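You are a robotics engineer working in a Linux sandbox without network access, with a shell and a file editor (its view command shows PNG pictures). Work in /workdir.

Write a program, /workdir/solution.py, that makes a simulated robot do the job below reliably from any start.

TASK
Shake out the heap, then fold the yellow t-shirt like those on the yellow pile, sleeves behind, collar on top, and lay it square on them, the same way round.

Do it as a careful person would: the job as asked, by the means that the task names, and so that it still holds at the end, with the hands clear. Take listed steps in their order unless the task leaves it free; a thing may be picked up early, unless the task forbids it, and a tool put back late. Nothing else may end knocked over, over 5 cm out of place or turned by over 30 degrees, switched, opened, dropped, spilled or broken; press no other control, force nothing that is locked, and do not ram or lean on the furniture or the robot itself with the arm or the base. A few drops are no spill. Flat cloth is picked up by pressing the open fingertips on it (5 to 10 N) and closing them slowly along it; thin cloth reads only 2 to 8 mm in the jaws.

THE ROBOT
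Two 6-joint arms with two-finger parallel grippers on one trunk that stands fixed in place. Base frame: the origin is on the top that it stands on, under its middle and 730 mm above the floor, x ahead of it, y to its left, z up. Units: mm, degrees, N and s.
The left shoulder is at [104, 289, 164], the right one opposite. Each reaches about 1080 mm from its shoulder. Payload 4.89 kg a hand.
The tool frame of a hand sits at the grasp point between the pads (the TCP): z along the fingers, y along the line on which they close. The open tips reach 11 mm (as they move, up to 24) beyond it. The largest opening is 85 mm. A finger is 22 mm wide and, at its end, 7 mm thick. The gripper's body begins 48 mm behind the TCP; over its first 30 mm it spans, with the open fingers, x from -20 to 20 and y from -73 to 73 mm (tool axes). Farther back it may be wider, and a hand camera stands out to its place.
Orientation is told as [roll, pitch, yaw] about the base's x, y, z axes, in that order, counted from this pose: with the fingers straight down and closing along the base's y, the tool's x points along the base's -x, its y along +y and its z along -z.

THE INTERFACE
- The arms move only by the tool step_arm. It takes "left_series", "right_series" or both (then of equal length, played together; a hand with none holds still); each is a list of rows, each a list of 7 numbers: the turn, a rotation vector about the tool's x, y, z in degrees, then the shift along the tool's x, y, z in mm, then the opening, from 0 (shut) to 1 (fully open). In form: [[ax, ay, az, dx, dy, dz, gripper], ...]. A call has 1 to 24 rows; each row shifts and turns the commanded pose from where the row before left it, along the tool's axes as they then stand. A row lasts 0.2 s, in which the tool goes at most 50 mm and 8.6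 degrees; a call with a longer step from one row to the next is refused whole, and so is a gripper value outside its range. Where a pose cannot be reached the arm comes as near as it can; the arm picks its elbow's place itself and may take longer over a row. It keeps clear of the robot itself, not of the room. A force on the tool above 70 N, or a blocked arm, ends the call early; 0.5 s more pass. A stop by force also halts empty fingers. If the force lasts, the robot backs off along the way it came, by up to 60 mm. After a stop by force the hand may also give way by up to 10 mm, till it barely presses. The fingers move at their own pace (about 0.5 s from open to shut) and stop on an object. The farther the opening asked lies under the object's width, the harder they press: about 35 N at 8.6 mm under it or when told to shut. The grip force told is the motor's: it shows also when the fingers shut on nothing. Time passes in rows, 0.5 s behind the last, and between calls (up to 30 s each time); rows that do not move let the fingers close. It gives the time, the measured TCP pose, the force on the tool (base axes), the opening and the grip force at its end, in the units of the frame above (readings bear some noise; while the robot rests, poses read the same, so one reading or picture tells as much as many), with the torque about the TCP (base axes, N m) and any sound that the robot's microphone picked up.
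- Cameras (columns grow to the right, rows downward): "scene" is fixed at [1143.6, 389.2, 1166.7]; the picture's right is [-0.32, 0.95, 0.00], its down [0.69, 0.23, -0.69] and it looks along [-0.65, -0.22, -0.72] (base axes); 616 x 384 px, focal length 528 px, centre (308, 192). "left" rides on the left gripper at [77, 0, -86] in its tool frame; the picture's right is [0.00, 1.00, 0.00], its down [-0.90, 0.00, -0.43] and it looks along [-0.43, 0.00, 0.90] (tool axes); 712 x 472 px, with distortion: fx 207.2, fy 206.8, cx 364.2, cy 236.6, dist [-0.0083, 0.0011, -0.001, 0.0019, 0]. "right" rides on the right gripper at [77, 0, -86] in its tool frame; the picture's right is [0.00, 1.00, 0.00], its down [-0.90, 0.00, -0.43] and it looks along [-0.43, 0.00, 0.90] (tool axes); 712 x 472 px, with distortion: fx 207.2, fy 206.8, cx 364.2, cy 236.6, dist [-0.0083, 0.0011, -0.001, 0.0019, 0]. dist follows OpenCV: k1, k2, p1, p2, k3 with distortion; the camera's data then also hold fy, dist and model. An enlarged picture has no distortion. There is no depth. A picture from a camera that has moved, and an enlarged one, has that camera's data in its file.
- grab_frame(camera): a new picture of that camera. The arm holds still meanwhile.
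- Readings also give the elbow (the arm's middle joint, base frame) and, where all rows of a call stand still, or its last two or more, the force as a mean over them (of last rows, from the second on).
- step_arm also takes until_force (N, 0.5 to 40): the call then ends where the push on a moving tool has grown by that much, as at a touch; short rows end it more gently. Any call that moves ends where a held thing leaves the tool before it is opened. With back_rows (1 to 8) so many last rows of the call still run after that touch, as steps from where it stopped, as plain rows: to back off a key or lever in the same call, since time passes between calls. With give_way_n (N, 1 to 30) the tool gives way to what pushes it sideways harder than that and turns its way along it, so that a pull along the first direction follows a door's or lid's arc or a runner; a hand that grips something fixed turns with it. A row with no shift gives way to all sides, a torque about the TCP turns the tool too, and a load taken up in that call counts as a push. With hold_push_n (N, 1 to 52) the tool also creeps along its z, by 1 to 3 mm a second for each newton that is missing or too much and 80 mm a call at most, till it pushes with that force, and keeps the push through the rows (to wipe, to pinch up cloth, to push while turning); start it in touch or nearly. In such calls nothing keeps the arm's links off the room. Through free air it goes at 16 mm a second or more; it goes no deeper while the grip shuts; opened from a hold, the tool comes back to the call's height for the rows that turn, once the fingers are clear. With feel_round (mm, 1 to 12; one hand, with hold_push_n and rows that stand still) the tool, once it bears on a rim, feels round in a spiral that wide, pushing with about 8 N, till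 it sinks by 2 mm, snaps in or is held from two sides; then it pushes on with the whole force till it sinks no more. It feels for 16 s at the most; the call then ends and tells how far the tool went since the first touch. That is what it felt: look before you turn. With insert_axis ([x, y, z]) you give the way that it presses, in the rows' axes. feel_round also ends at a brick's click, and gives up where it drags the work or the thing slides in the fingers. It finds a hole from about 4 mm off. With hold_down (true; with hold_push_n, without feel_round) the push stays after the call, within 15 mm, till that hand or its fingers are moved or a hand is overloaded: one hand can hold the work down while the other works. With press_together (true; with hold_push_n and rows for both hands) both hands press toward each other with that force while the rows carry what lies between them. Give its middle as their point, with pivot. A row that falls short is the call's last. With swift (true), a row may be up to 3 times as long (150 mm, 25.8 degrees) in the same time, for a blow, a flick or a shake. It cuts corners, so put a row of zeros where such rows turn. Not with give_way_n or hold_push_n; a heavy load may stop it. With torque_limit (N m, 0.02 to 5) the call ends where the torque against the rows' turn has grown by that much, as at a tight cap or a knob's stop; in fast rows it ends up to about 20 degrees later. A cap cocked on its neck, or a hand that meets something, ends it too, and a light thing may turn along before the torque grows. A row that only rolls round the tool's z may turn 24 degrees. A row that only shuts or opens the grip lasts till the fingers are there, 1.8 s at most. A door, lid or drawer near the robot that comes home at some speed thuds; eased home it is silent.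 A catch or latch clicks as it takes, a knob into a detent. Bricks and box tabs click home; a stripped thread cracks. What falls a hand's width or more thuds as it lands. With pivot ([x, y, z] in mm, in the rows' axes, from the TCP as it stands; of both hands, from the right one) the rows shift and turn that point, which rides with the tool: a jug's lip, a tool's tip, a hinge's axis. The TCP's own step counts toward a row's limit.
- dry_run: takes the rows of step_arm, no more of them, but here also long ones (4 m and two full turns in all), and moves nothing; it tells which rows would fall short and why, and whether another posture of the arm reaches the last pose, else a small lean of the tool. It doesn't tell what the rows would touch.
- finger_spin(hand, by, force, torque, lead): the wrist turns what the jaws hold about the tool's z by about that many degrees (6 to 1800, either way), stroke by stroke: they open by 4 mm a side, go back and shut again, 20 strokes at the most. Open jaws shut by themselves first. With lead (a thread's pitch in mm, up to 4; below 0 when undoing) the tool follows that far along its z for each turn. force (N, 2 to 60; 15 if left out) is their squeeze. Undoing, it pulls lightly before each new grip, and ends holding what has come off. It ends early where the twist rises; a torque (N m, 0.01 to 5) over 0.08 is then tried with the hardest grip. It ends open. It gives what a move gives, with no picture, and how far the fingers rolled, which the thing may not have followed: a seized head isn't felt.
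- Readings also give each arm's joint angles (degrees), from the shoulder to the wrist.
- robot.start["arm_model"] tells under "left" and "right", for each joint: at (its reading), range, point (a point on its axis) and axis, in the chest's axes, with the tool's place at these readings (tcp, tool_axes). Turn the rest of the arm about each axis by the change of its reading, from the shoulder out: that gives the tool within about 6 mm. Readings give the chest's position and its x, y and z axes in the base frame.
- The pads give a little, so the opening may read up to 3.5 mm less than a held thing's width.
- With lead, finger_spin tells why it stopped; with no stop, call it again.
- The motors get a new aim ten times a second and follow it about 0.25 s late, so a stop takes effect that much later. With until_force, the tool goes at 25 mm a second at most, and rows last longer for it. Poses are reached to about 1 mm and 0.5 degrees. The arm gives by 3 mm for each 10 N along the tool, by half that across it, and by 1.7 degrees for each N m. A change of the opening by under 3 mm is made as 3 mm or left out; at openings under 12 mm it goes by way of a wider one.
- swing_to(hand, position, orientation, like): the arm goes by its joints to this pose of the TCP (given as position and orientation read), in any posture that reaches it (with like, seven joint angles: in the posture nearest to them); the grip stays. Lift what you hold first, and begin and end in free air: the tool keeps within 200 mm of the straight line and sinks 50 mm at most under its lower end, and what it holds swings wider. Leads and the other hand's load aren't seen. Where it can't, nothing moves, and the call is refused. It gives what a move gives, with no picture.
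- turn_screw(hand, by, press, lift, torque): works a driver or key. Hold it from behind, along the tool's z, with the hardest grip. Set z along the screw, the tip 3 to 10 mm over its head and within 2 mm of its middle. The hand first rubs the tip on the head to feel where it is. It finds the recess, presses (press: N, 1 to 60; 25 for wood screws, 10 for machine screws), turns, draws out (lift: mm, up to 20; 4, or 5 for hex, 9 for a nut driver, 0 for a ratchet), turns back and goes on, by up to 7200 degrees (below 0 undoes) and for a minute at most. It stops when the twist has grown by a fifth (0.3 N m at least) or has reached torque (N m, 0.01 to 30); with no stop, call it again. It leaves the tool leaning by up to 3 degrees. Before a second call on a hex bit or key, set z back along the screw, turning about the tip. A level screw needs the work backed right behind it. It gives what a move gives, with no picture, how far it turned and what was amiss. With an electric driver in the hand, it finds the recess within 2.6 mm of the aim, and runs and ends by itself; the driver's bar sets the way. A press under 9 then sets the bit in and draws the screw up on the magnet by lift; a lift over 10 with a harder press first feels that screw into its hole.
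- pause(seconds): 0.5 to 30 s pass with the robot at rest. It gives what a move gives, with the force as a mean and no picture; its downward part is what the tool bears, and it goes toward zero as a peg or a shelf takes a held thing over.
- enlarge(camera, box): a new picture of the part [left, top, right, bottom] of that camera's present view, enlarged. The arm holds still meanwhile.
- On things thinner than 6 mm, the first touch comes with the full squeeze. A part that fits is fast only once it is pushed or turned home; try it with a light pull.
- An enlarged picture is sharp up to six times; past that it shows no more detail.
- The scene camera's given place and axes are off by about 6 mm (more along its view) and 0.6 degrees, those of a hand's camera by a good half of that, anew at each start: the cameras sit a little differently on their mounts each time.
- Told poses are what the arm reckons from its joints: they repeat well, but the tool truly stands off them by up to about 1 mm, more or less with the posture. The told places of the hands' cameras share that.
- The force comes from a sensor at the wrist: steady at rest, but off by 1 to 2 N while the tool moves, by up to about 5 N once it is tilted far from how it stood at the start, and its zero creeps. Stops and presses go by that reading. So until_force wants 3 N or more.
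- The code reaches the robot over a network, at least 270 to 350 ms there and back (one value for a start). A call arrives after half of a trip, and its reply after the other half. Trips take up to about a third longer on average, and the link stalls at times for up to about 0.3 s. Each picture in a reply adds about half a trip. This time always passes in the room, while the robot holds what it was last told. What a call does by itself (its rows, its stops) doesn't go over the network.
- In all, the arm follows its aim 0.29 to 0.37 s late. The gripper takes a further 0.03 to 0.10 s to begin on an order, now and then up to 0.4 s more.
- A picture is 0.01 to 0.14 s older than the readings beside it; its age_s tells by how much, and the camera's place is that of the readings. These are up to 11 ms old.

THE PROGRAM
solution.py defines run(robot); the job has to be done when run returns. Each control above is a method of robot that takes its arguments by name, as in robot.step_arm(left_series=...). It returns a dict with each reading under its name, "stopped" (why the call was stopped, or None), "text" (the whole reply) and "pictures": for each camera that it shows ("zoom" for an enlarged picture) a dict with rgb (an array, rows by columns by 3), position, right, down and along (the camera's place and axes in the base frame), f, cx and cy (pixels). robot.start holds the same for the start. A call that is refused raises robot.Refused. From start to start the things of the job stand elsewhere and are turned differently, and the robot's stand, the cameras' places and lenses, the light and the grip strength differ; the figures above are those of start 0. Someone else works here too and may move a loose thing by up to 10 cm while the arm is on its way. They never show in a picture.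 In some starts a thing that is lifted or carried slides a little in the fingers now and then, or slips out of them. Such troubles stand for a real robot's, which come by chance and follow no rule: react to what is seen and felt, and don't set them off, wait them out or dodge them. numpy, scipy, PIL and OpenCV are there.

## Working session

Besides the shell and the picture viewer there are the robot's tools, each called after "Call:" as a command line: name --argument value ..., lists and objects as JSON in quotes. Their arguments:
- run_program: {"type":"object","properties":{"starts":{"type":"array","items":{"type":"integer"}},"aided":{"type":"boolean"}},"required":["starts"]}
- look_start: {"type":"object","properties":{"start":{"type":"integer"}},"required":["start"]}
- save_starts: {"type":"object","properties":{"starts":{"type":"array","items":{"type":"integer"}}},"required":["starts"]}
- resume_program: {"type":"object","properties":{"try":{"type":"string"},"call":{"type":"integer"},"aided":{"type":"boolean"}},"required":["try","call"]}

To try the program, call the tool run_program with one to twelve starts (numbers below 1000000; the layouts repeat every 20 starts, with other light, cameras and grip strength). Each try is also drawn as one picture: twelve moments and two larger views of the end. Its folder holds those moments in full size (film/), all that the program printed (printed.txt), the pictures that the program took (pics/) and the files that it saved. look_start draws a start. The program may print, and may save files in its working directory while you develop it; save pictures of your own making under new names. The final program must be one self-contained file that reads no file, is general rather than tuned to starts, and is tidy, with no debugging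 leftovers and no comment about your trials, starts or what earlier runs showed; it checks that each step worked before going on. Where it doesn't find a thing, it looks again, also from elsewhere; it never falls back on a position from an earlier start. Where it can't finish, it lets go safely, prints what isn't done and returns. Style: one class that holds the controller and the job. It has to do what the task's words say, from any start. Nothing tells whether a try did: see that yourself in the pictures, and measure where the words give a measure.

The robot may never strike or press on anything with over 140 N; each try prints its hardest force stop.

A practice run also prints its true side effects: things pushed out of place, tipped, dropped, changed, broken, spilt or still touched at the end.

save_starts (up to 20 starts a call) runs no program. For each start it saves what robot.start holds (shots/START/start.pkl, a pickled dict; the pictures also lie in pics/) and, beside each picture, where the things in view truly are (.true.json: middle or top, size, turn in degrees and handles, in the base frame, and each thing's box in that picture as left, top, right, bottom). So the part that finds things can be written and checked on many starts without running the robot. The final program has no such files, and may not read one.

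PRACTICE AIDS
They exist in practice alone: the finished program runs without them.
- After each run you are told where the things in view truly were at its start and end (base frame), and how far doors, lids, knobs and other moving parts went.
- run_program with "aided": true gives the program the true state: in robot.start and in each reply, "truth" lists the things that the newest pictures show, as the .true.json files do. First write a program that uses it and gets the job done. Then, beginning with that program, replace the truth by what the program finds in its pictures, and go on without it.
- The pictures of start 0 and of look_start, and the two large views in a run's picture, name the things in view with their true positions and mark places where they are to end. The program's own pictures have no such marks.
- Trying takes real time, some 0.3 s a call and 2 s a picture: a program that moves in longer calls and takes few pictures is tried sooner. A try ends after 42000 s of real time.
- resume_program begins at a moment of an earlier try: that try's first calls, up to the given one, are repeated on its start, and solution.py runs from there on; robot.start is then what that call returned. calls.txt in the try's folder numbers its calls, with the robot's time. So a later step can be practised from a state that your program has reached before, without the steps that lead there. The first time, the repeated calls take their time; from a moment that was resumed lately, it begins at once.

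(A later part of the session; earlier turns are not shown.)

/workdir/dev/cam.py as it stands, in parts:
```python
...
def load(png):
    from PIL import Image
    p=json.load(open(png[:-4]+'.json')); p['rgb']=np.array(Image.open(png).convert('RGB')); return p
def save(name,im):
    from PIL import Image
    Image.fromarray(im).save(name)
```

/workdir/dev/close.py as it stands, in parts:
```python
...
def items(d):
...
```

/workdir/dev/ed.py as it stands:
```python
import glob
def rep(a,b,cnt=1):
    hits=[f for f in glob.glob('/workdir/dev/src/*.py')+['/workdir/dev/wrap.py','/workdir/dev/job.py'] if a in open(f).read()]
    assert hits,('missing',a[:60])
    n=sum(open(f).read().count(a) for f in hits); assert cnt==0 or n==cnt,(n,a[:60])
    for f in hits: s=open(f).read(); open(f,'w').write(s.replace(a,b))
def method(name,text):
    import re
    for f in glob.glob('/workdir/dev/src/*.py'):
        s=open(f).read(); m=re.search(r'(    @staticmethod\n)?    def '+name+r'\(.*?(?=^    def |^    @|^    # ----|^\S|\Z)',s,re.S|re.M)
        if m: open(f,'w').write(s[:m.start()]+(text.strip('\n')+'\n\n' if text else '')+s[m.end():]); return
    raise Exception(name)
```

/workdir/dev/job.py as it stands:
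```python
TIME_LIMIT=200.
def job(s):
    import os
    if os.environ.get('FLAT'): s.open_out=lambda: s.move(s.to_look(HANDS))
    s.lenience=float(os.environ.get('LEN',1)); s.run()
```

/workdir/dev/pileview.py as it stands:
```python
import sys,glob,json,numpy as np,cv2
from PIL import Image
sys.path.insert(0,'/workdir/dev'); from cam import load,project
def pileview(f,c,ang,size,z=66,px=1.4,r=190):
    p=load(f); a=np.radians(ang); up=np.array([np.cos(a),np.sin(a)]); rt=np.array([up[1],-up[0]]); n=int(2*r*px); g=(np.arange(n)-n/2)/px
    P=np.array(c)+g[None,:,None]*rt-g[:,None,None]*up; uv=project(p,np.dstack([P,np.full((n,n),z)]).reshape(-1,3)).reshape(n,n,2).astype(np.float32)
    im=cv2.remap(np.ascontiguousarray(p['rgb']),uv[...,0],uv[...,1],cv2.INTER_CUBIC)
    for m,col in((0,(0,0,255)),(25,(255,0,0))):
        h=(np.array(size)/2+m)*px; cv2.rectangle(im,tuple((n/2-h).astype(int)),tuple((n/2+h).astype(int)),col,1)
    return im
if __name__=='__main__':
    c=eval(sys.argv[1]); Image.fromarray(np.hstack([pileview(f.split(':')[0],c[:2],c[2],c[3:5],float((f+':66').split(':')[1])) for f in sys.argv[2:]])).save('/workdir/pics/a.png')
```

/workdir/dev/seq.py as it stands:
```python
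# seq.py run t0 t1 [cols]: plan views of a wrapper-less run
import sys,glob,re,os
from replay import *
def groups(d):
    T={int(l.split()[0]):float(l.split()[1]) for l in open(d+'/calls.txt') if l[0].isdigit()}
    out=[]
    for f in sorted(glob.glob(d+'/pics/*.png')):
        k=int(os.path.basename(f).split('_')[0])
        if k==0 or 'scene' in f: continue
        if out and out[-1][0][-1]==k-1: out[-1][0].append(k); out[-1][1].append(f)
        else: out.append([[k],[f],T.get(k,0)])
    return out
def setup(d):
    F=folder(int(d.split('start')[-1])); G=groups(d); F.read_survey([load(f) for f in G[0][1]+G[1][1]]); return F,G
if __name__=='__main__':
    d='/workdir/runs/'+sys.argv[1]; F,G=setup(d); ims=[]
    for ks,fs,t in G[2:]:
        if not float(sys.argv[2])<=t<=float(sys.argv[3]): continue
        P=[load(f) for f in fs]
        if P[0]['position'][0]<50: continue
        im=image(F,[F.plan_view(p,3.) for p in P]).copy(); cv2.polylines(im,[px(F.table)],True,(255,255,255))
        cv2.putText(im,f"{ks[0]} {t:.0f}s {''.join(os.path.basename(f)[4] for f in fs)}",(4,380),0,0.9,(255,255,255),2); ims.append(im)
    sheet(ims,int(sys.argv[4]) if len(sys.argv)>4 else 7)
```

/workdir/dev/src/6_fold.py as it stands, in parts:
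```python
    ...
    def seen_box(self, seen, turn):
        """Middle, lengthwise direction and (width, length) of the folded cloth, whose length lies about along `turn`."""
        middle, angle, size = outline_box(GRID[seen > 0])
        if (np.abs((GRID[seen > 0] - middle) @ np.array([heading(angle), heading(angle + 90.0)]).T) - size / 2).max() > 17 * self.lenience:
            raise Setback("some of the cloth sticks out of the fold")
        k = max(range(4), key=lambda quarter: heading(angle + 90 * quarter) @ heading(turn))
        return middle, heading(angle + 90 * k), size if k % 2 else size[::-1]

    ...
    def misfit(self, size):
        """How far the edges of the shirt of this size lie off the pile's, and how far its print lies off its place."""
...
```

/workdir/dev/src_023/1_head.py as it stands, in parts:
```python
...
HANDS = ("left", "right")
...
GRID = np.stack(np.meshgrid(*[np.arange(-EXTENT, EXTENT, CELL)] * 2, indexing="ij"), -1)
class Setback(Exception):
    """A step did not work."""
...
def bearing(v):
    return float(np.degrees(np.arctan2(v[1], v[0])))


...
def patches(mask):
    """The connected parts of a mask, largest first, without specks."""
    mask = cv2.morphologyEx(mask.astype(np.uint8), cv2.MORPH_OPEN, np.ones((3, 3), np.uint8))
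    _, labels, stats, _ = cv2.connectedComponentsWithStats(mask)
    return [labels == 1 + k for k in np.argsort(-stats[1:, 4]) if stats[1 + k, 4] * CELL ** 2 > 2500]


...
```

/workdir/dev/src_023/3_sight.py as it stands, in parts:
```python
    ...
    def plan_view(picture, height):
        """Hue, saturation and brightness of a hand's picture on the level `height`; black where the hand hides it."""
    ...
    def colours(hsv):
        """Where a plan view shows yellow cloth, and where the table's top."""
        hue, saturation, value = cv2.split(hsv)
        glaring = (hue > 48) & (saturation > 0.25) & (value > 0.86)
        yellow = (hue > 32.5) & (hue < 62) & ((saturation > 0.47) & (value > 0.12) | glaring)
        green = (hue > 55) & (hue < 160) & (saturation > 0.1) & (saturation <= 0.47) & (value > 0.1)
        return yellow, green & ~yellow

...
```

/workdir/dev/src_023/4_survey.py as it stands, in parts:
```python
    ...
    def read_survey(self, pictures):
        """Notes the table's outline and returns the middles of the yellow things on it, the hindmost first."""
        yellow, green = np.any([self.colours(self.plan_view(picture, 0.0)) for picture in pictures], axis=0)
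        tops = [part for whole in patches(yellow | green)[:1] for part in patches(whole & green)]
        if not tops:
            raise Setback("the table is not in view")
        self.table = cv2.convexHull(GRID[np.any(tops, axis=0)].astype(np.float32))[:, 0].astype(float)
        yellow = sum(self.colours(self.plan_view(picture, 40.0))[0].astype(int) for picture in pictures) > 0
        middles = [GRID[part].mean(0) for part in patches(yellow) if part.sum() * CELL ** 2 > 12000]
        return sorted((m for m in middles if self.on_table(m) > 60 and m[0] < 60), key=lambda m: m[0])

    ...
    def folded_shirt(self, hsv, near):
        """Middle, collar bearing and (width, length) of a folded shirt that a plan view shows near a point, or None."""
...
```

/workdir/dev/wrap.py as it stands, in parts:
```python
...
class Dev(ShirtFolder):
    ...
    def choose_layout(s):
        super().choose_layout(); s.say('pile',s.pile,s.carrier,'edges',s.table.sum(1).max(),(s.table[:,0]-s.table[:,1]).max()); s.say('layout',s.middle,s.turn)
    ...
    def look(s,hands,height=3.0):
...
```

View /workdir/pics/b.png

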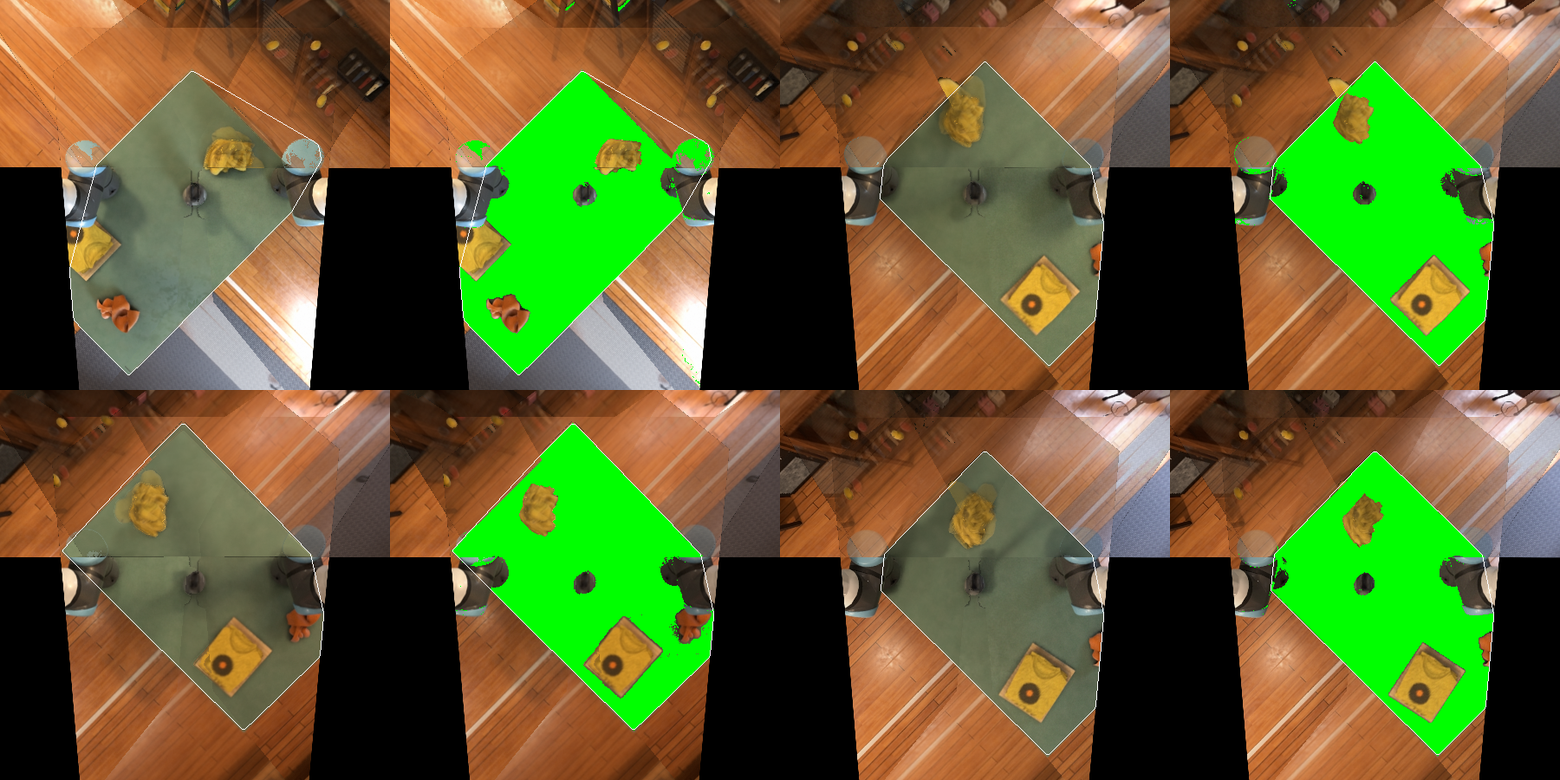

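View /workdir/pics/a.png

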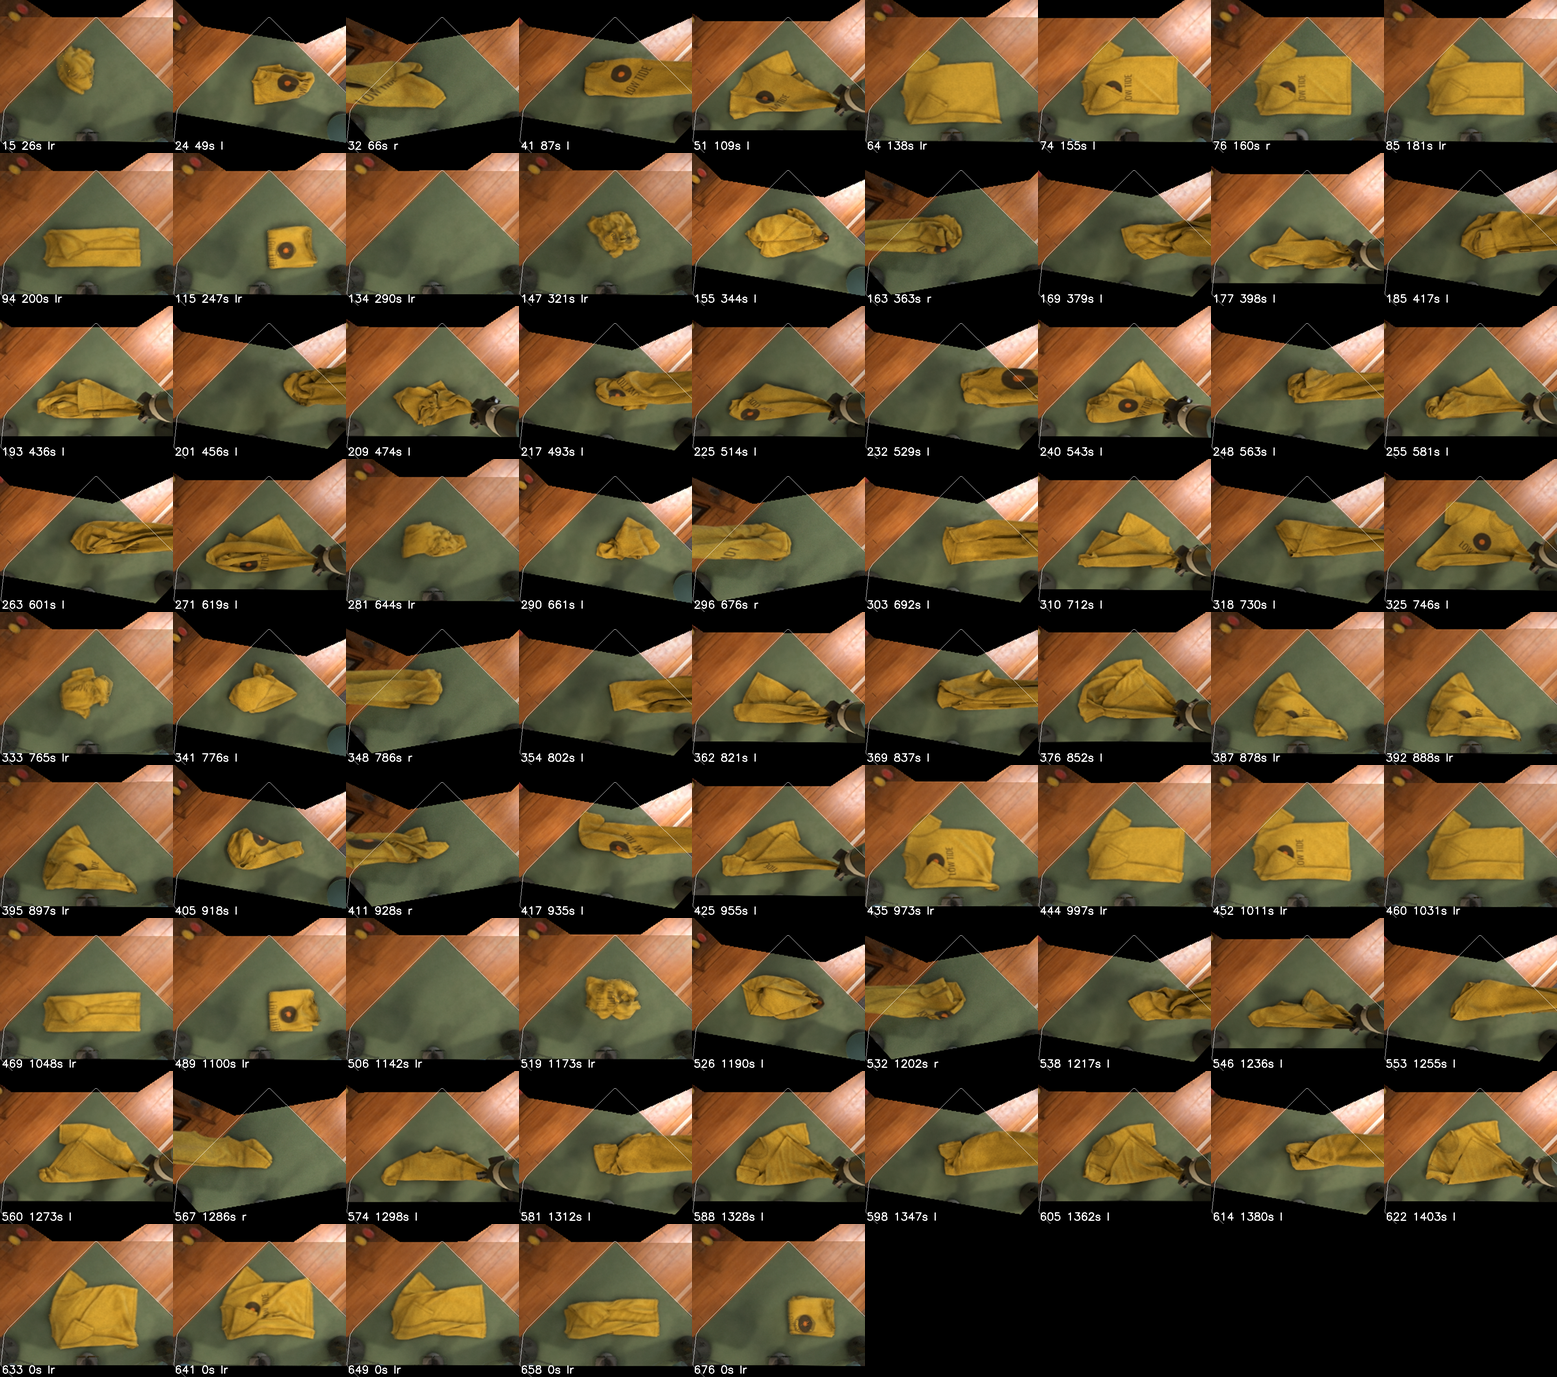

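```bash
cd /workdir/dev; cat > res.py <<'EOF'
# res.py runs...: per tow: strip, packet, pile before, pile after
from seq import *
from pileview import pileview
def results(d):
    F,G=setup(d); out=[]; pile=None; fronts=[]; prev=None
    for ks,fs,t in G[2:]:
        p=load(fs[0]); pos=p['position']
        if pos[0]>50 and len(fs)==2: fronts.append(fs)
        elif abs(pos[2]-500)<8 and len(fs)==1 and pos[0]<50:
            v=F.plan_view(p,50.); m=[GRID[q].mean(0) for q in patches(F.colours(v)[0])]; m=min(m,key=lambda a:np.linalg.norm(a-pos[:2])); pile=F.folded_shirt(v,m) or pile; pf=fs[0]; nf=len(fronts)
        elif abs(pos[2]-420)<8 and pos[0]<50: out.append((fronts[nf-1],fronts[-1],pf,fs[0],pile))
    return F,out
def box(F,fs,z,turn):
    it=iter(fs); F.picture=lambda h: load(next(it)); seen,_=F.look(HANDS,z); F.lenience=9; return F.seen_box(seen,turn)
if __name__=='__main__':
    rows=[]; W=300
    for r in sys.argv[1:]:
        F,out=results('/workdir/runs/'+r)
        for a,b,pf,f,pile in out:
            F.pile=pile; F.carrier=min(HANDS,key=lambda h: np.linalg.norm(pile[0]-F.base[h])); F.choose_layout()
            m1,u1,s1=box(F,a,6.,F.turn); m2,u2,s2=box(F,b,15.,F.turn); near=lambda fs,c:min(fs,key=lambda f:np.linalg.norm(np.array(load(f)['position'][:2])-c))
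            F.move=lambda *a,**k:0; F.view_over=lambda *a:0; F.picture=lambda h: load(f)
            try: mis=np.round(F.misfit(s2))
            except Setback: mis=None
            print(r,os.path.basename(f),'pile',pile[0].round(),round(pile[1]),pile[2].round(),'strip',m1.round(),round(bearing(u1)),s1.round(),'packet',m2.round(),round(bearing(u2)),s2.round(),mis)
            t=[pileview(near(a,m1+120*u1),m1+120*u1,bearing(u1),(200,240),6,W/360,180),pileview(near(a,m1-120*u1),m1-120*u1,bearing(u1)+180,(200,240),6,W/360,180),pileview(near(b,m2),m2,bearing(u2)+180,pile[2],15,W/360,180),pileview(pf,pile[0],pile[1],pile[2],50,W/360,180),pileview(f,pile[0],pile[1],pile[2],64,W/360,180)]
            row=np.hstack([cv2.resize(x,(W,W)) for x in t]); cv2.putText(row,f'{r} {os.path.basename(f)} {mis}',(3,14),0,0.5,(255,255,255)); rows.append(row)
    for k in range(0,len(rows),5): Image.fromarray(np.vstack(rows[k:k+5])).save(f'/workdir/pics/{"abcd"[k//5]}.png')
EOF
python3 res.py 024_start100 024_start101 024_start102 024_start103 024_start106
```

```text
024_start100 130_right.png pile [-455. -295.] -44 [199. 223.] strip [224. -28.] 90 [196. 477.] packet [ 224. -156.] 90 [204. 230.] [12. 27.]
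024_start101 129_right.png pile [-454. -296.] -44 [200. 225.] strip [220. -30.] 92 [196. 479.] packet [ 221. -153.] 93 [205. 224.] [24. 15.]
024_start101 502_right.png pile [-455. -297.] -44 [200. 225.] strip [219. -29.] 91 [195. 483.] packet [ 231. -164.] 94 [206. 234.] [30. 23.]
024_start101 688_right.png pile [-458. -296.] -44 [199. 224.] strip [220. -33.] 93 [184. 471.] packet [ 232. -162.] 88 [194. 224.] [19. 42.]
024_start102 157_right.png pile [-329. -173.] -45 [202. 229.] strip [240. -11.] 91 [202. 483.] packet [ 249. -163.] 84 [207. 231.] [24. 24.]
024_start102 568_right.png pile [-334. -171.] -41 [203. 228.] strip [240. -12.] 92 [203. 484.] packet [ 248. -152.] 88 [218. 244.] [19. 23.]
024_start103 131_right.png pile [-379. -153.] -51 [201. 226.] strip [205.   5.] 79 [191. 480.] packet [ 186. -112.] 76 [195. 232.] [18. 19.]
024_start106 293_right.png pile [-445. -283.] -32 [201. 226.] strip [224. -31.] 93 [204. 475.] packet [ 230. -156.] 90 [209. 221.] [27. 20.]
024_start106 480_right.png pile [-450. -283.] -33 [200. 226.] strip [229. -28.] 92 [191. 473.] packet [ 238. -153.] 86 [199. 226.] [22. 19.]
```

View /workdir/pics/a.png

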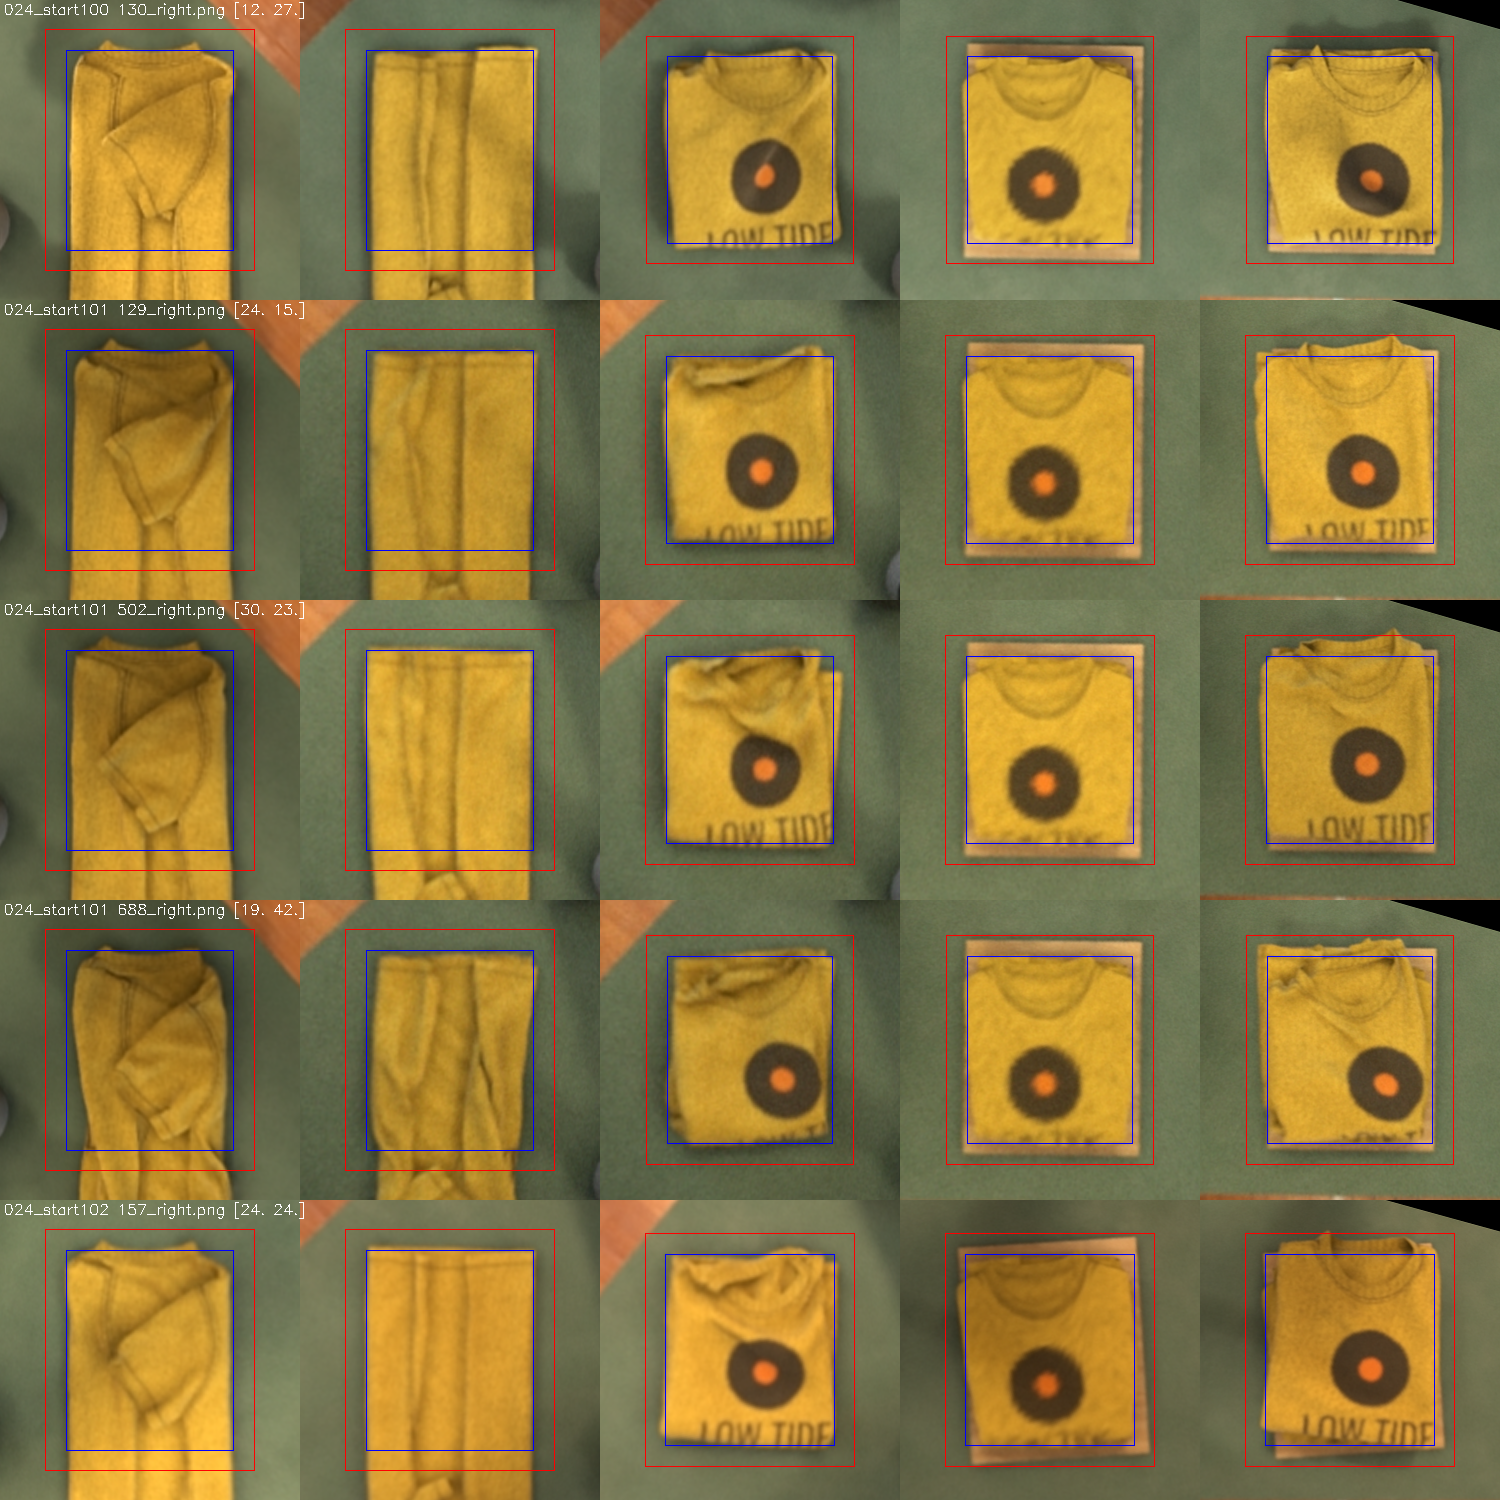

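View /workdir/pics/b.png

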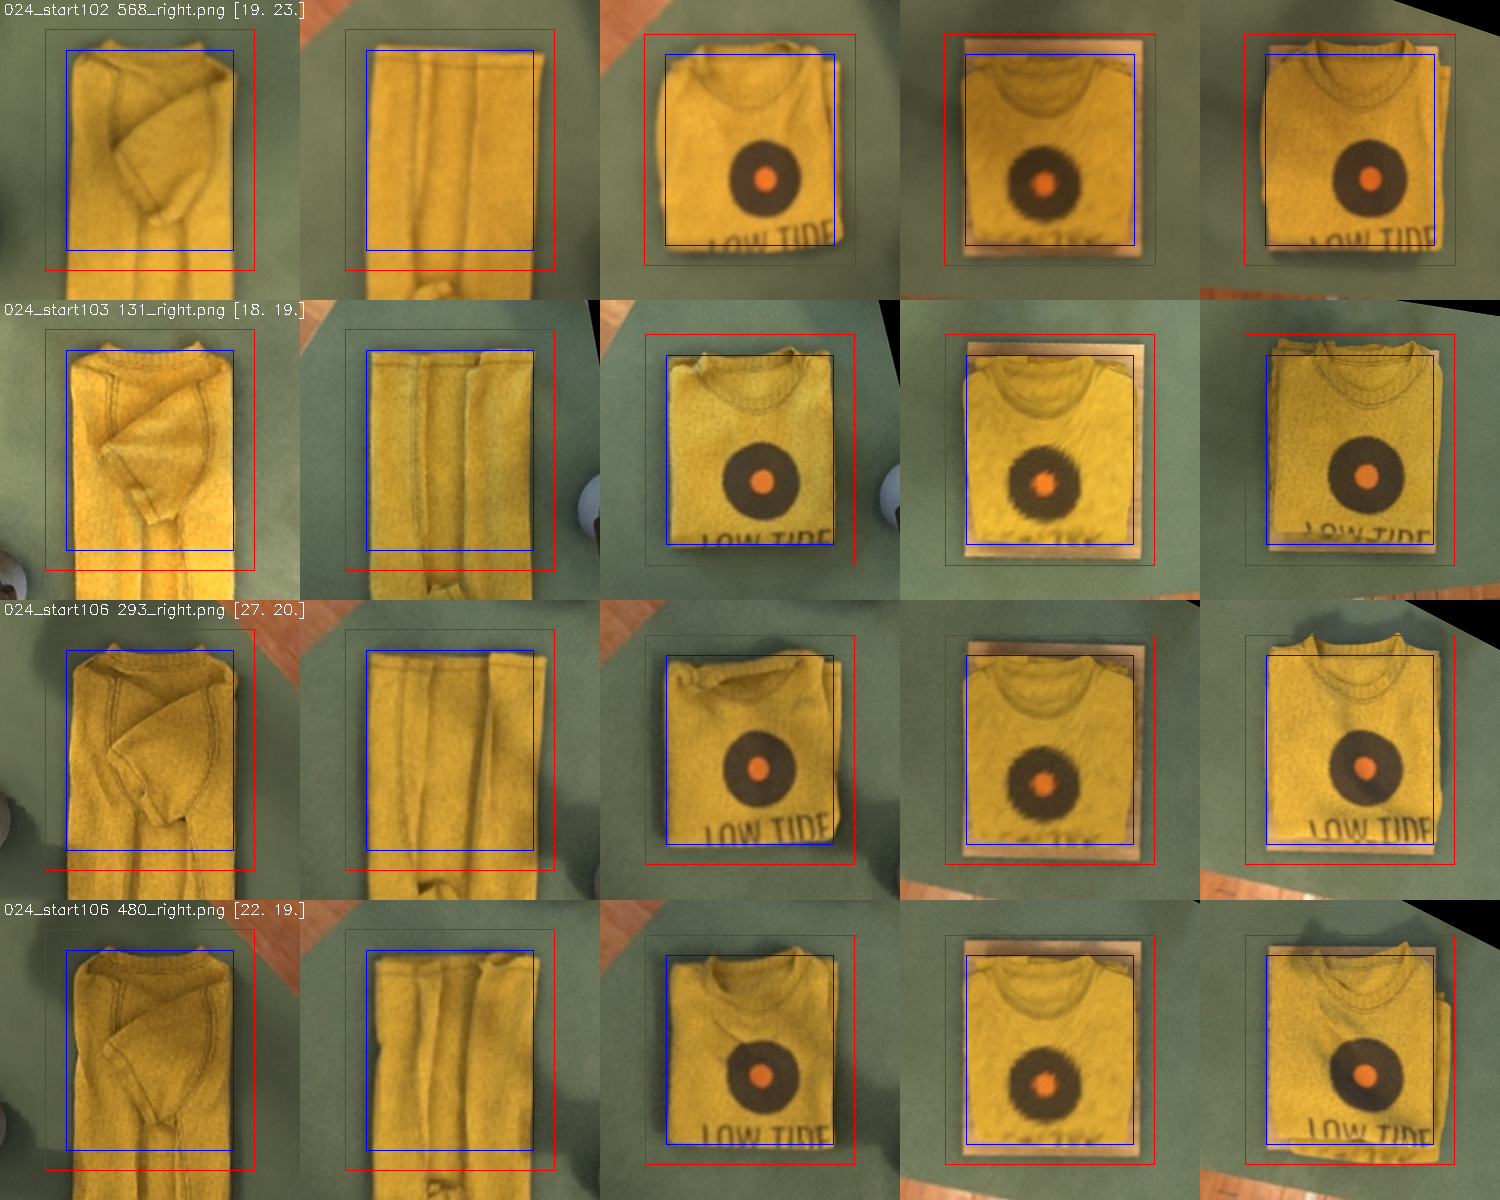

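```bash
cd /workdir/dev; python3 seq.py 024_start106 0 2000 9; cp ../pics/a.png ../pics/b.png; python3 seq.py 024_start102 0 2000 9; python3 -c "
import json
for n in (0,3,7):
    for t in json.load(open(f'/workdir/shots/{n}/pics/000_scene.true.json'))['things'][1:4]: print(n,{k:v for k,v in t.items() if k!='box'})"
```

```text
(no output)
```

View /workdir/pics/b.png

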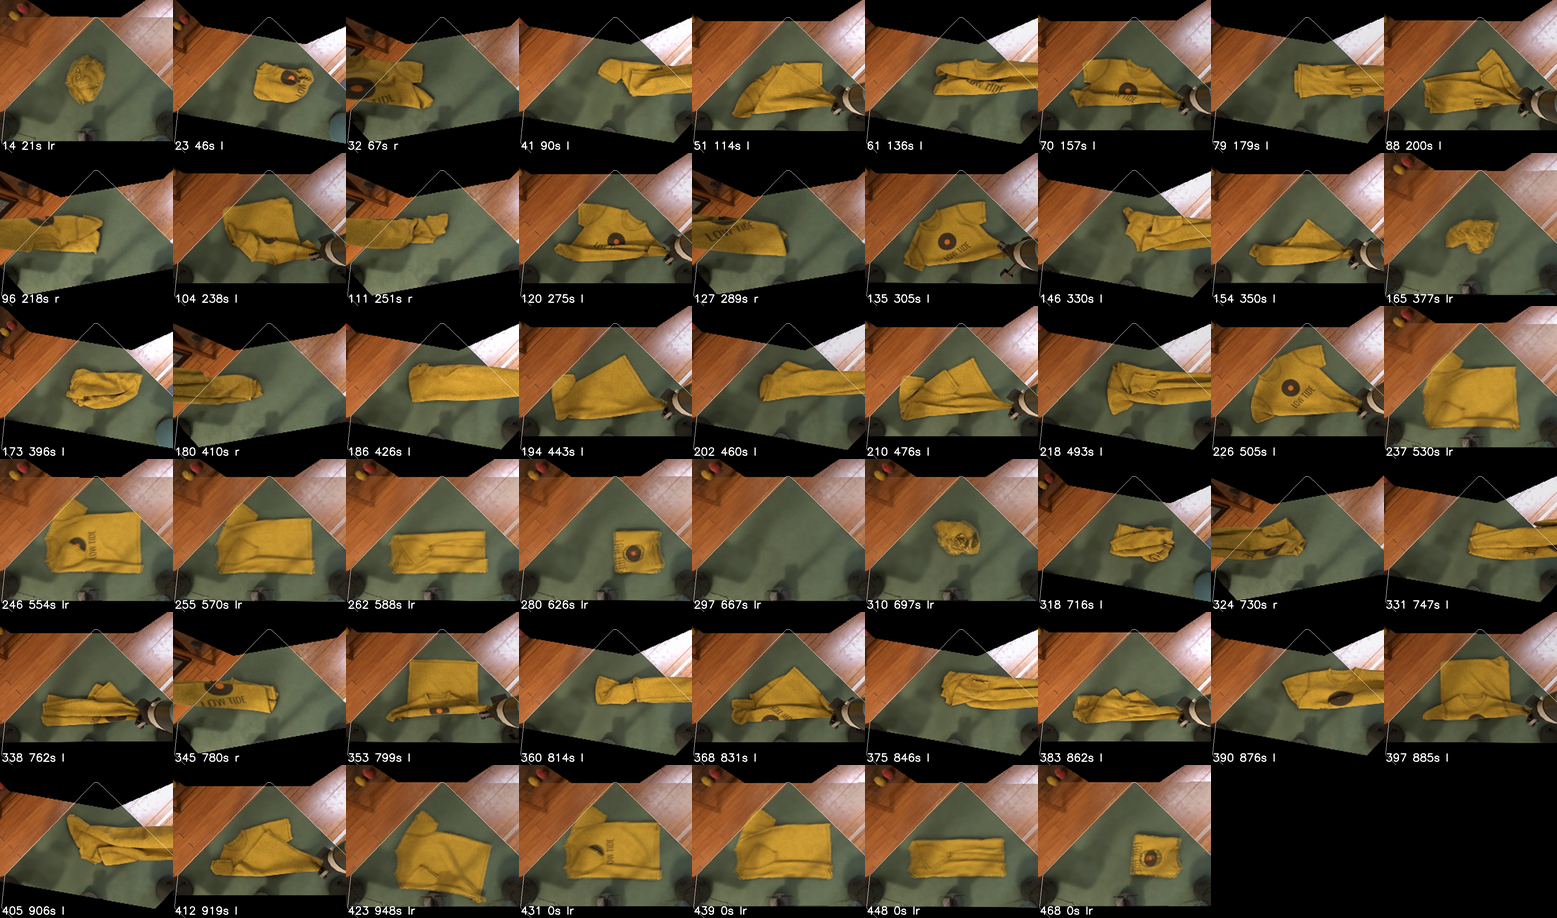

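View /workdir/pics/a.png

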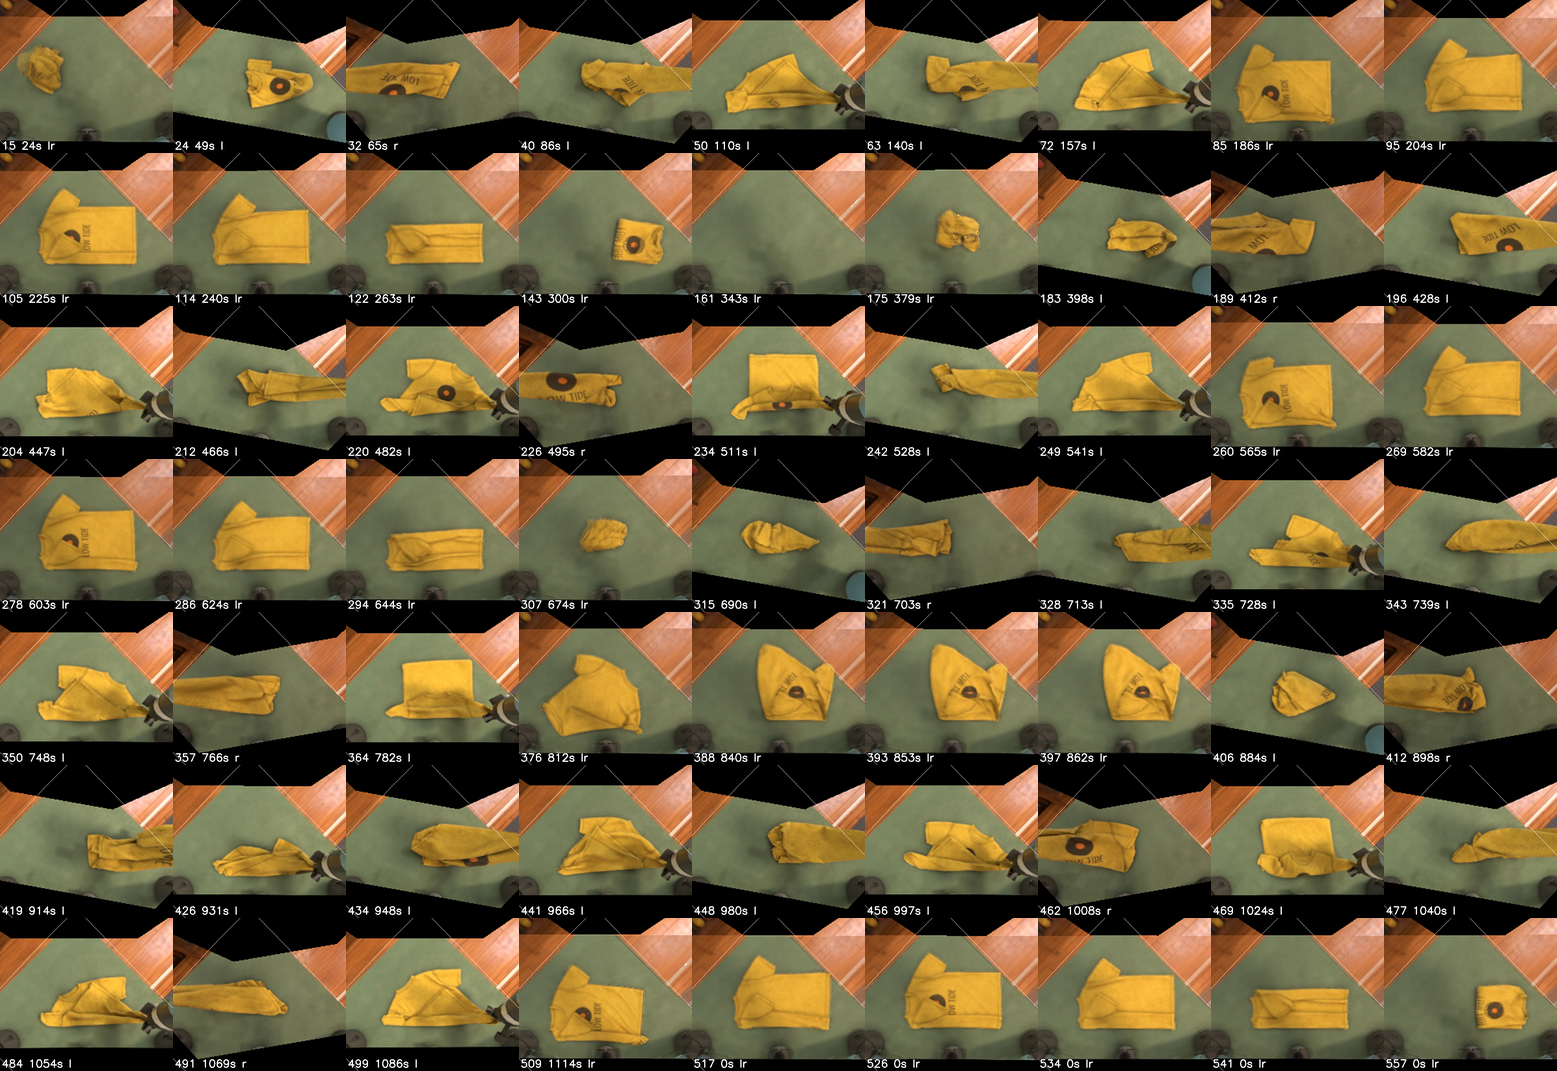

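```bash
cd /workdir/dev; cat > p.py <<'EOF'
from ed import *
rep('''        tops = [part for whole in patches(yellow | green)[:1] for part in patches(whole & green)]
        if not tops:
            raise Setback("the table is not in view")
        self.table = cv2.convexHull(GRID[np.any(tops, axis=0)].astype(np.float32))[:, 0].astype(float)
''','''        off_arms = np.all([np.linalg.norm(GRID - foot, axis=-1) > 260 for foot in self.base.values()], axis=0)
        tops = [part for whole in patches(yellow | green)[:1] for part in patches(whole & green & off_arms)]
        if not tops:
            raise Setback("the table is not in view")
        self.table = cv2.boxPoints(cv2.minAreaRect(GRID[np.any(tops, axis=0)].astype(np.float32))).astype(float)
''')
EOF
python3 p.py; cat > tab2.py <<'EOF'
from seq import *
for d in sorted(glob.glob('/workdir/runs/02[1-4]_start*')+glob.glob('/workdir/runs/01[6-9]_start*')+glob.glob('/workdir/runs/020_start*')):
    try:
        F,G=setup(d)
        if len(G[0][1]+G[1][1])!=4: continue
    except Exception as e: print(d,'--',repr(e)[:50]); continue
    (c,s,a)=cv2.minAreaRect(np.float32(F.table)); print(d[14:],'apex',F.table[F.table[:,0].argmax()].round(),'size',np.sort(s).round(),round(a,1),[m.round() for m in F.read_survey([load(f) for f in G[0][1]+G[1][1]])])
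EOF
python3 tab2.py
```

```text
017_start10 apex [582. -22.] size [ 798. 1199.] 45.0 [array([-476., -266.])]
017_start3 apex [688.  84.] size [ 806. 1194.] 45.0 [array([-380., -143.])]
017_start5 apex [654.  50.] size [ 803. 1205.] 45.0 [array([-412., -193.])]
017_start6 apex [638. -54.] size [ 808. 1231.] 44.6 [array([-439., -297.])]
017_start7 apex [592.  16.] size [ 806. 1213.] 45.0 [array([-231.,  480.])]
017_start8 apex [688.  16.] size [ 800. 1194.] 45.0 [array([-361., -220.])]
018_start10 apex [582. -22.] size [ 798. 1199.] 45.0 [array([-475., -266.])]
018_start11 apex [689.  12.] size [ 792. 1205.] 44.2 [array([-391., -222.])]
018_start5 apex [654.  50.] size [ 803. 1205.] 45.0 [array([-411., -194.])]
018_start6 apex [638. -54.] size [ 812. 1225.] 45.0 [array([-439., -297.])]
018_start8 apex [690.  14.] size [ 798. 1198.] 44.7 [array([-361., -220.])]
018_start9 apex [663.  20.] size [ 809. 1220.] 45.3 [array([-197.,  470.])]
019_start12 apex [688.  88.] size [ 798. 1196.] 45.0 [array([-371., -136.])]
019_start13 apex [618. -50.] size [ 806. 1199.] 45.0 [array([-439., -284.])]
019_start14 apex [586. -20.] size [ 801. 1207.] 44.8 [array([-488., -257.])]
019_start15 apex [610. -54.] size [ 792. 1196.] 45.0 [array([-448., -302.])]
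019_start6 apex [638. -54.] size [ 809. 1231.] 44.6 [array([-439., -297.])]
019_start7 apex [592.  16.] size [ 806. 1213.] 45.0 [array([-231.,  480.])]
020_start20 apex [616. -56.] size [ 798. 1205.] 45.0 [array([-463., -301.])]
020_start21 apex [614. -50.] size [ 798. 1199.] 45.0 [array([-462., -292.])]
020_start22 apex [718.  43.] size [ 801. 1191.] 44.4 [array([-335., -168.])]
020_start23 apex [696.  87.] size [ 793. 1204.] 44.6 [array([-379., -149.])]
020_start27 apex [619.  98.] size [ 703. 1348.] 58.7 [array([-245.,  467.])]
020_start29 apex [648.  16.] size [ 798. 1196.] 45.0 [array([-195.,  469.])]
/workdir/runs/021_start9 -- IndexError('list index out of range')
022_start24 apex [623. -59.] size [ 803. 1191.] 44.8 [array([-445., -300.])]
022_start25 apex [652.  56.] size [ 798. 1194.] 45.0 [array([-416., -195.])]
022_start26 apex [628. -56.] size [ 806. 1205.] 45.0 [array([-440., -292.])]
022_start28 apex [684.  16.] size [ 789. 1185.] 45.0 [array([-358., -216.])]
022_start47 apex [579.  22.] size [ 788. 1217.] 45.9 [array([-244.,  481.])]
022_start49 apex [650.  15.] size [ 793. 1211.] 45.4 [array([-200.,  470.])]
023_start30 apex [582. -15.] size [ 802. 1200.] 45.3 [array([-471., -264.])]
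023_start32 apex [693.  84.] size [ 799. 1211.] 44.4 [array([-375., -142.])]
023_start34 apex [588. -19.] size [ 794. 1217.] 44.0 [array([-472., -258.])]
023_start45 apex [659.  49.] size [ 796. 1201.] 44.7 [array([-412., -193.])]
023_start67 apex [576.  16.] size [ 795. 1196.] 45.0 [array([-236.,  479.])]
023_start69 apex [654.  22.] size [ 794. 1217.] 45.9 [array([-203.,  477.])]
024_start100 apex [616. -52.] size [ 795. 1196.] 45.0 [array([-449., -296.])]
024_start101 apex [616. -48.] size [ 789. 1205.] 45.0 [array([-448., -304.])]
024_start102 apex [749.  51.] size [ 808. 1217.] 44.1 [array([-327., -172.])]
024_start103 apex [692.  88.] size [ 798. 1202.] 45.0 [array([-375., -160.])]
024_start106 apex [624. -52.] size [ 800. 1202.] 45.0 [array([-443., -285.])]
024_start107 apex [578.  14.] size [ 790. 1210.] 45.4 [array([-243.,  476.])]
```

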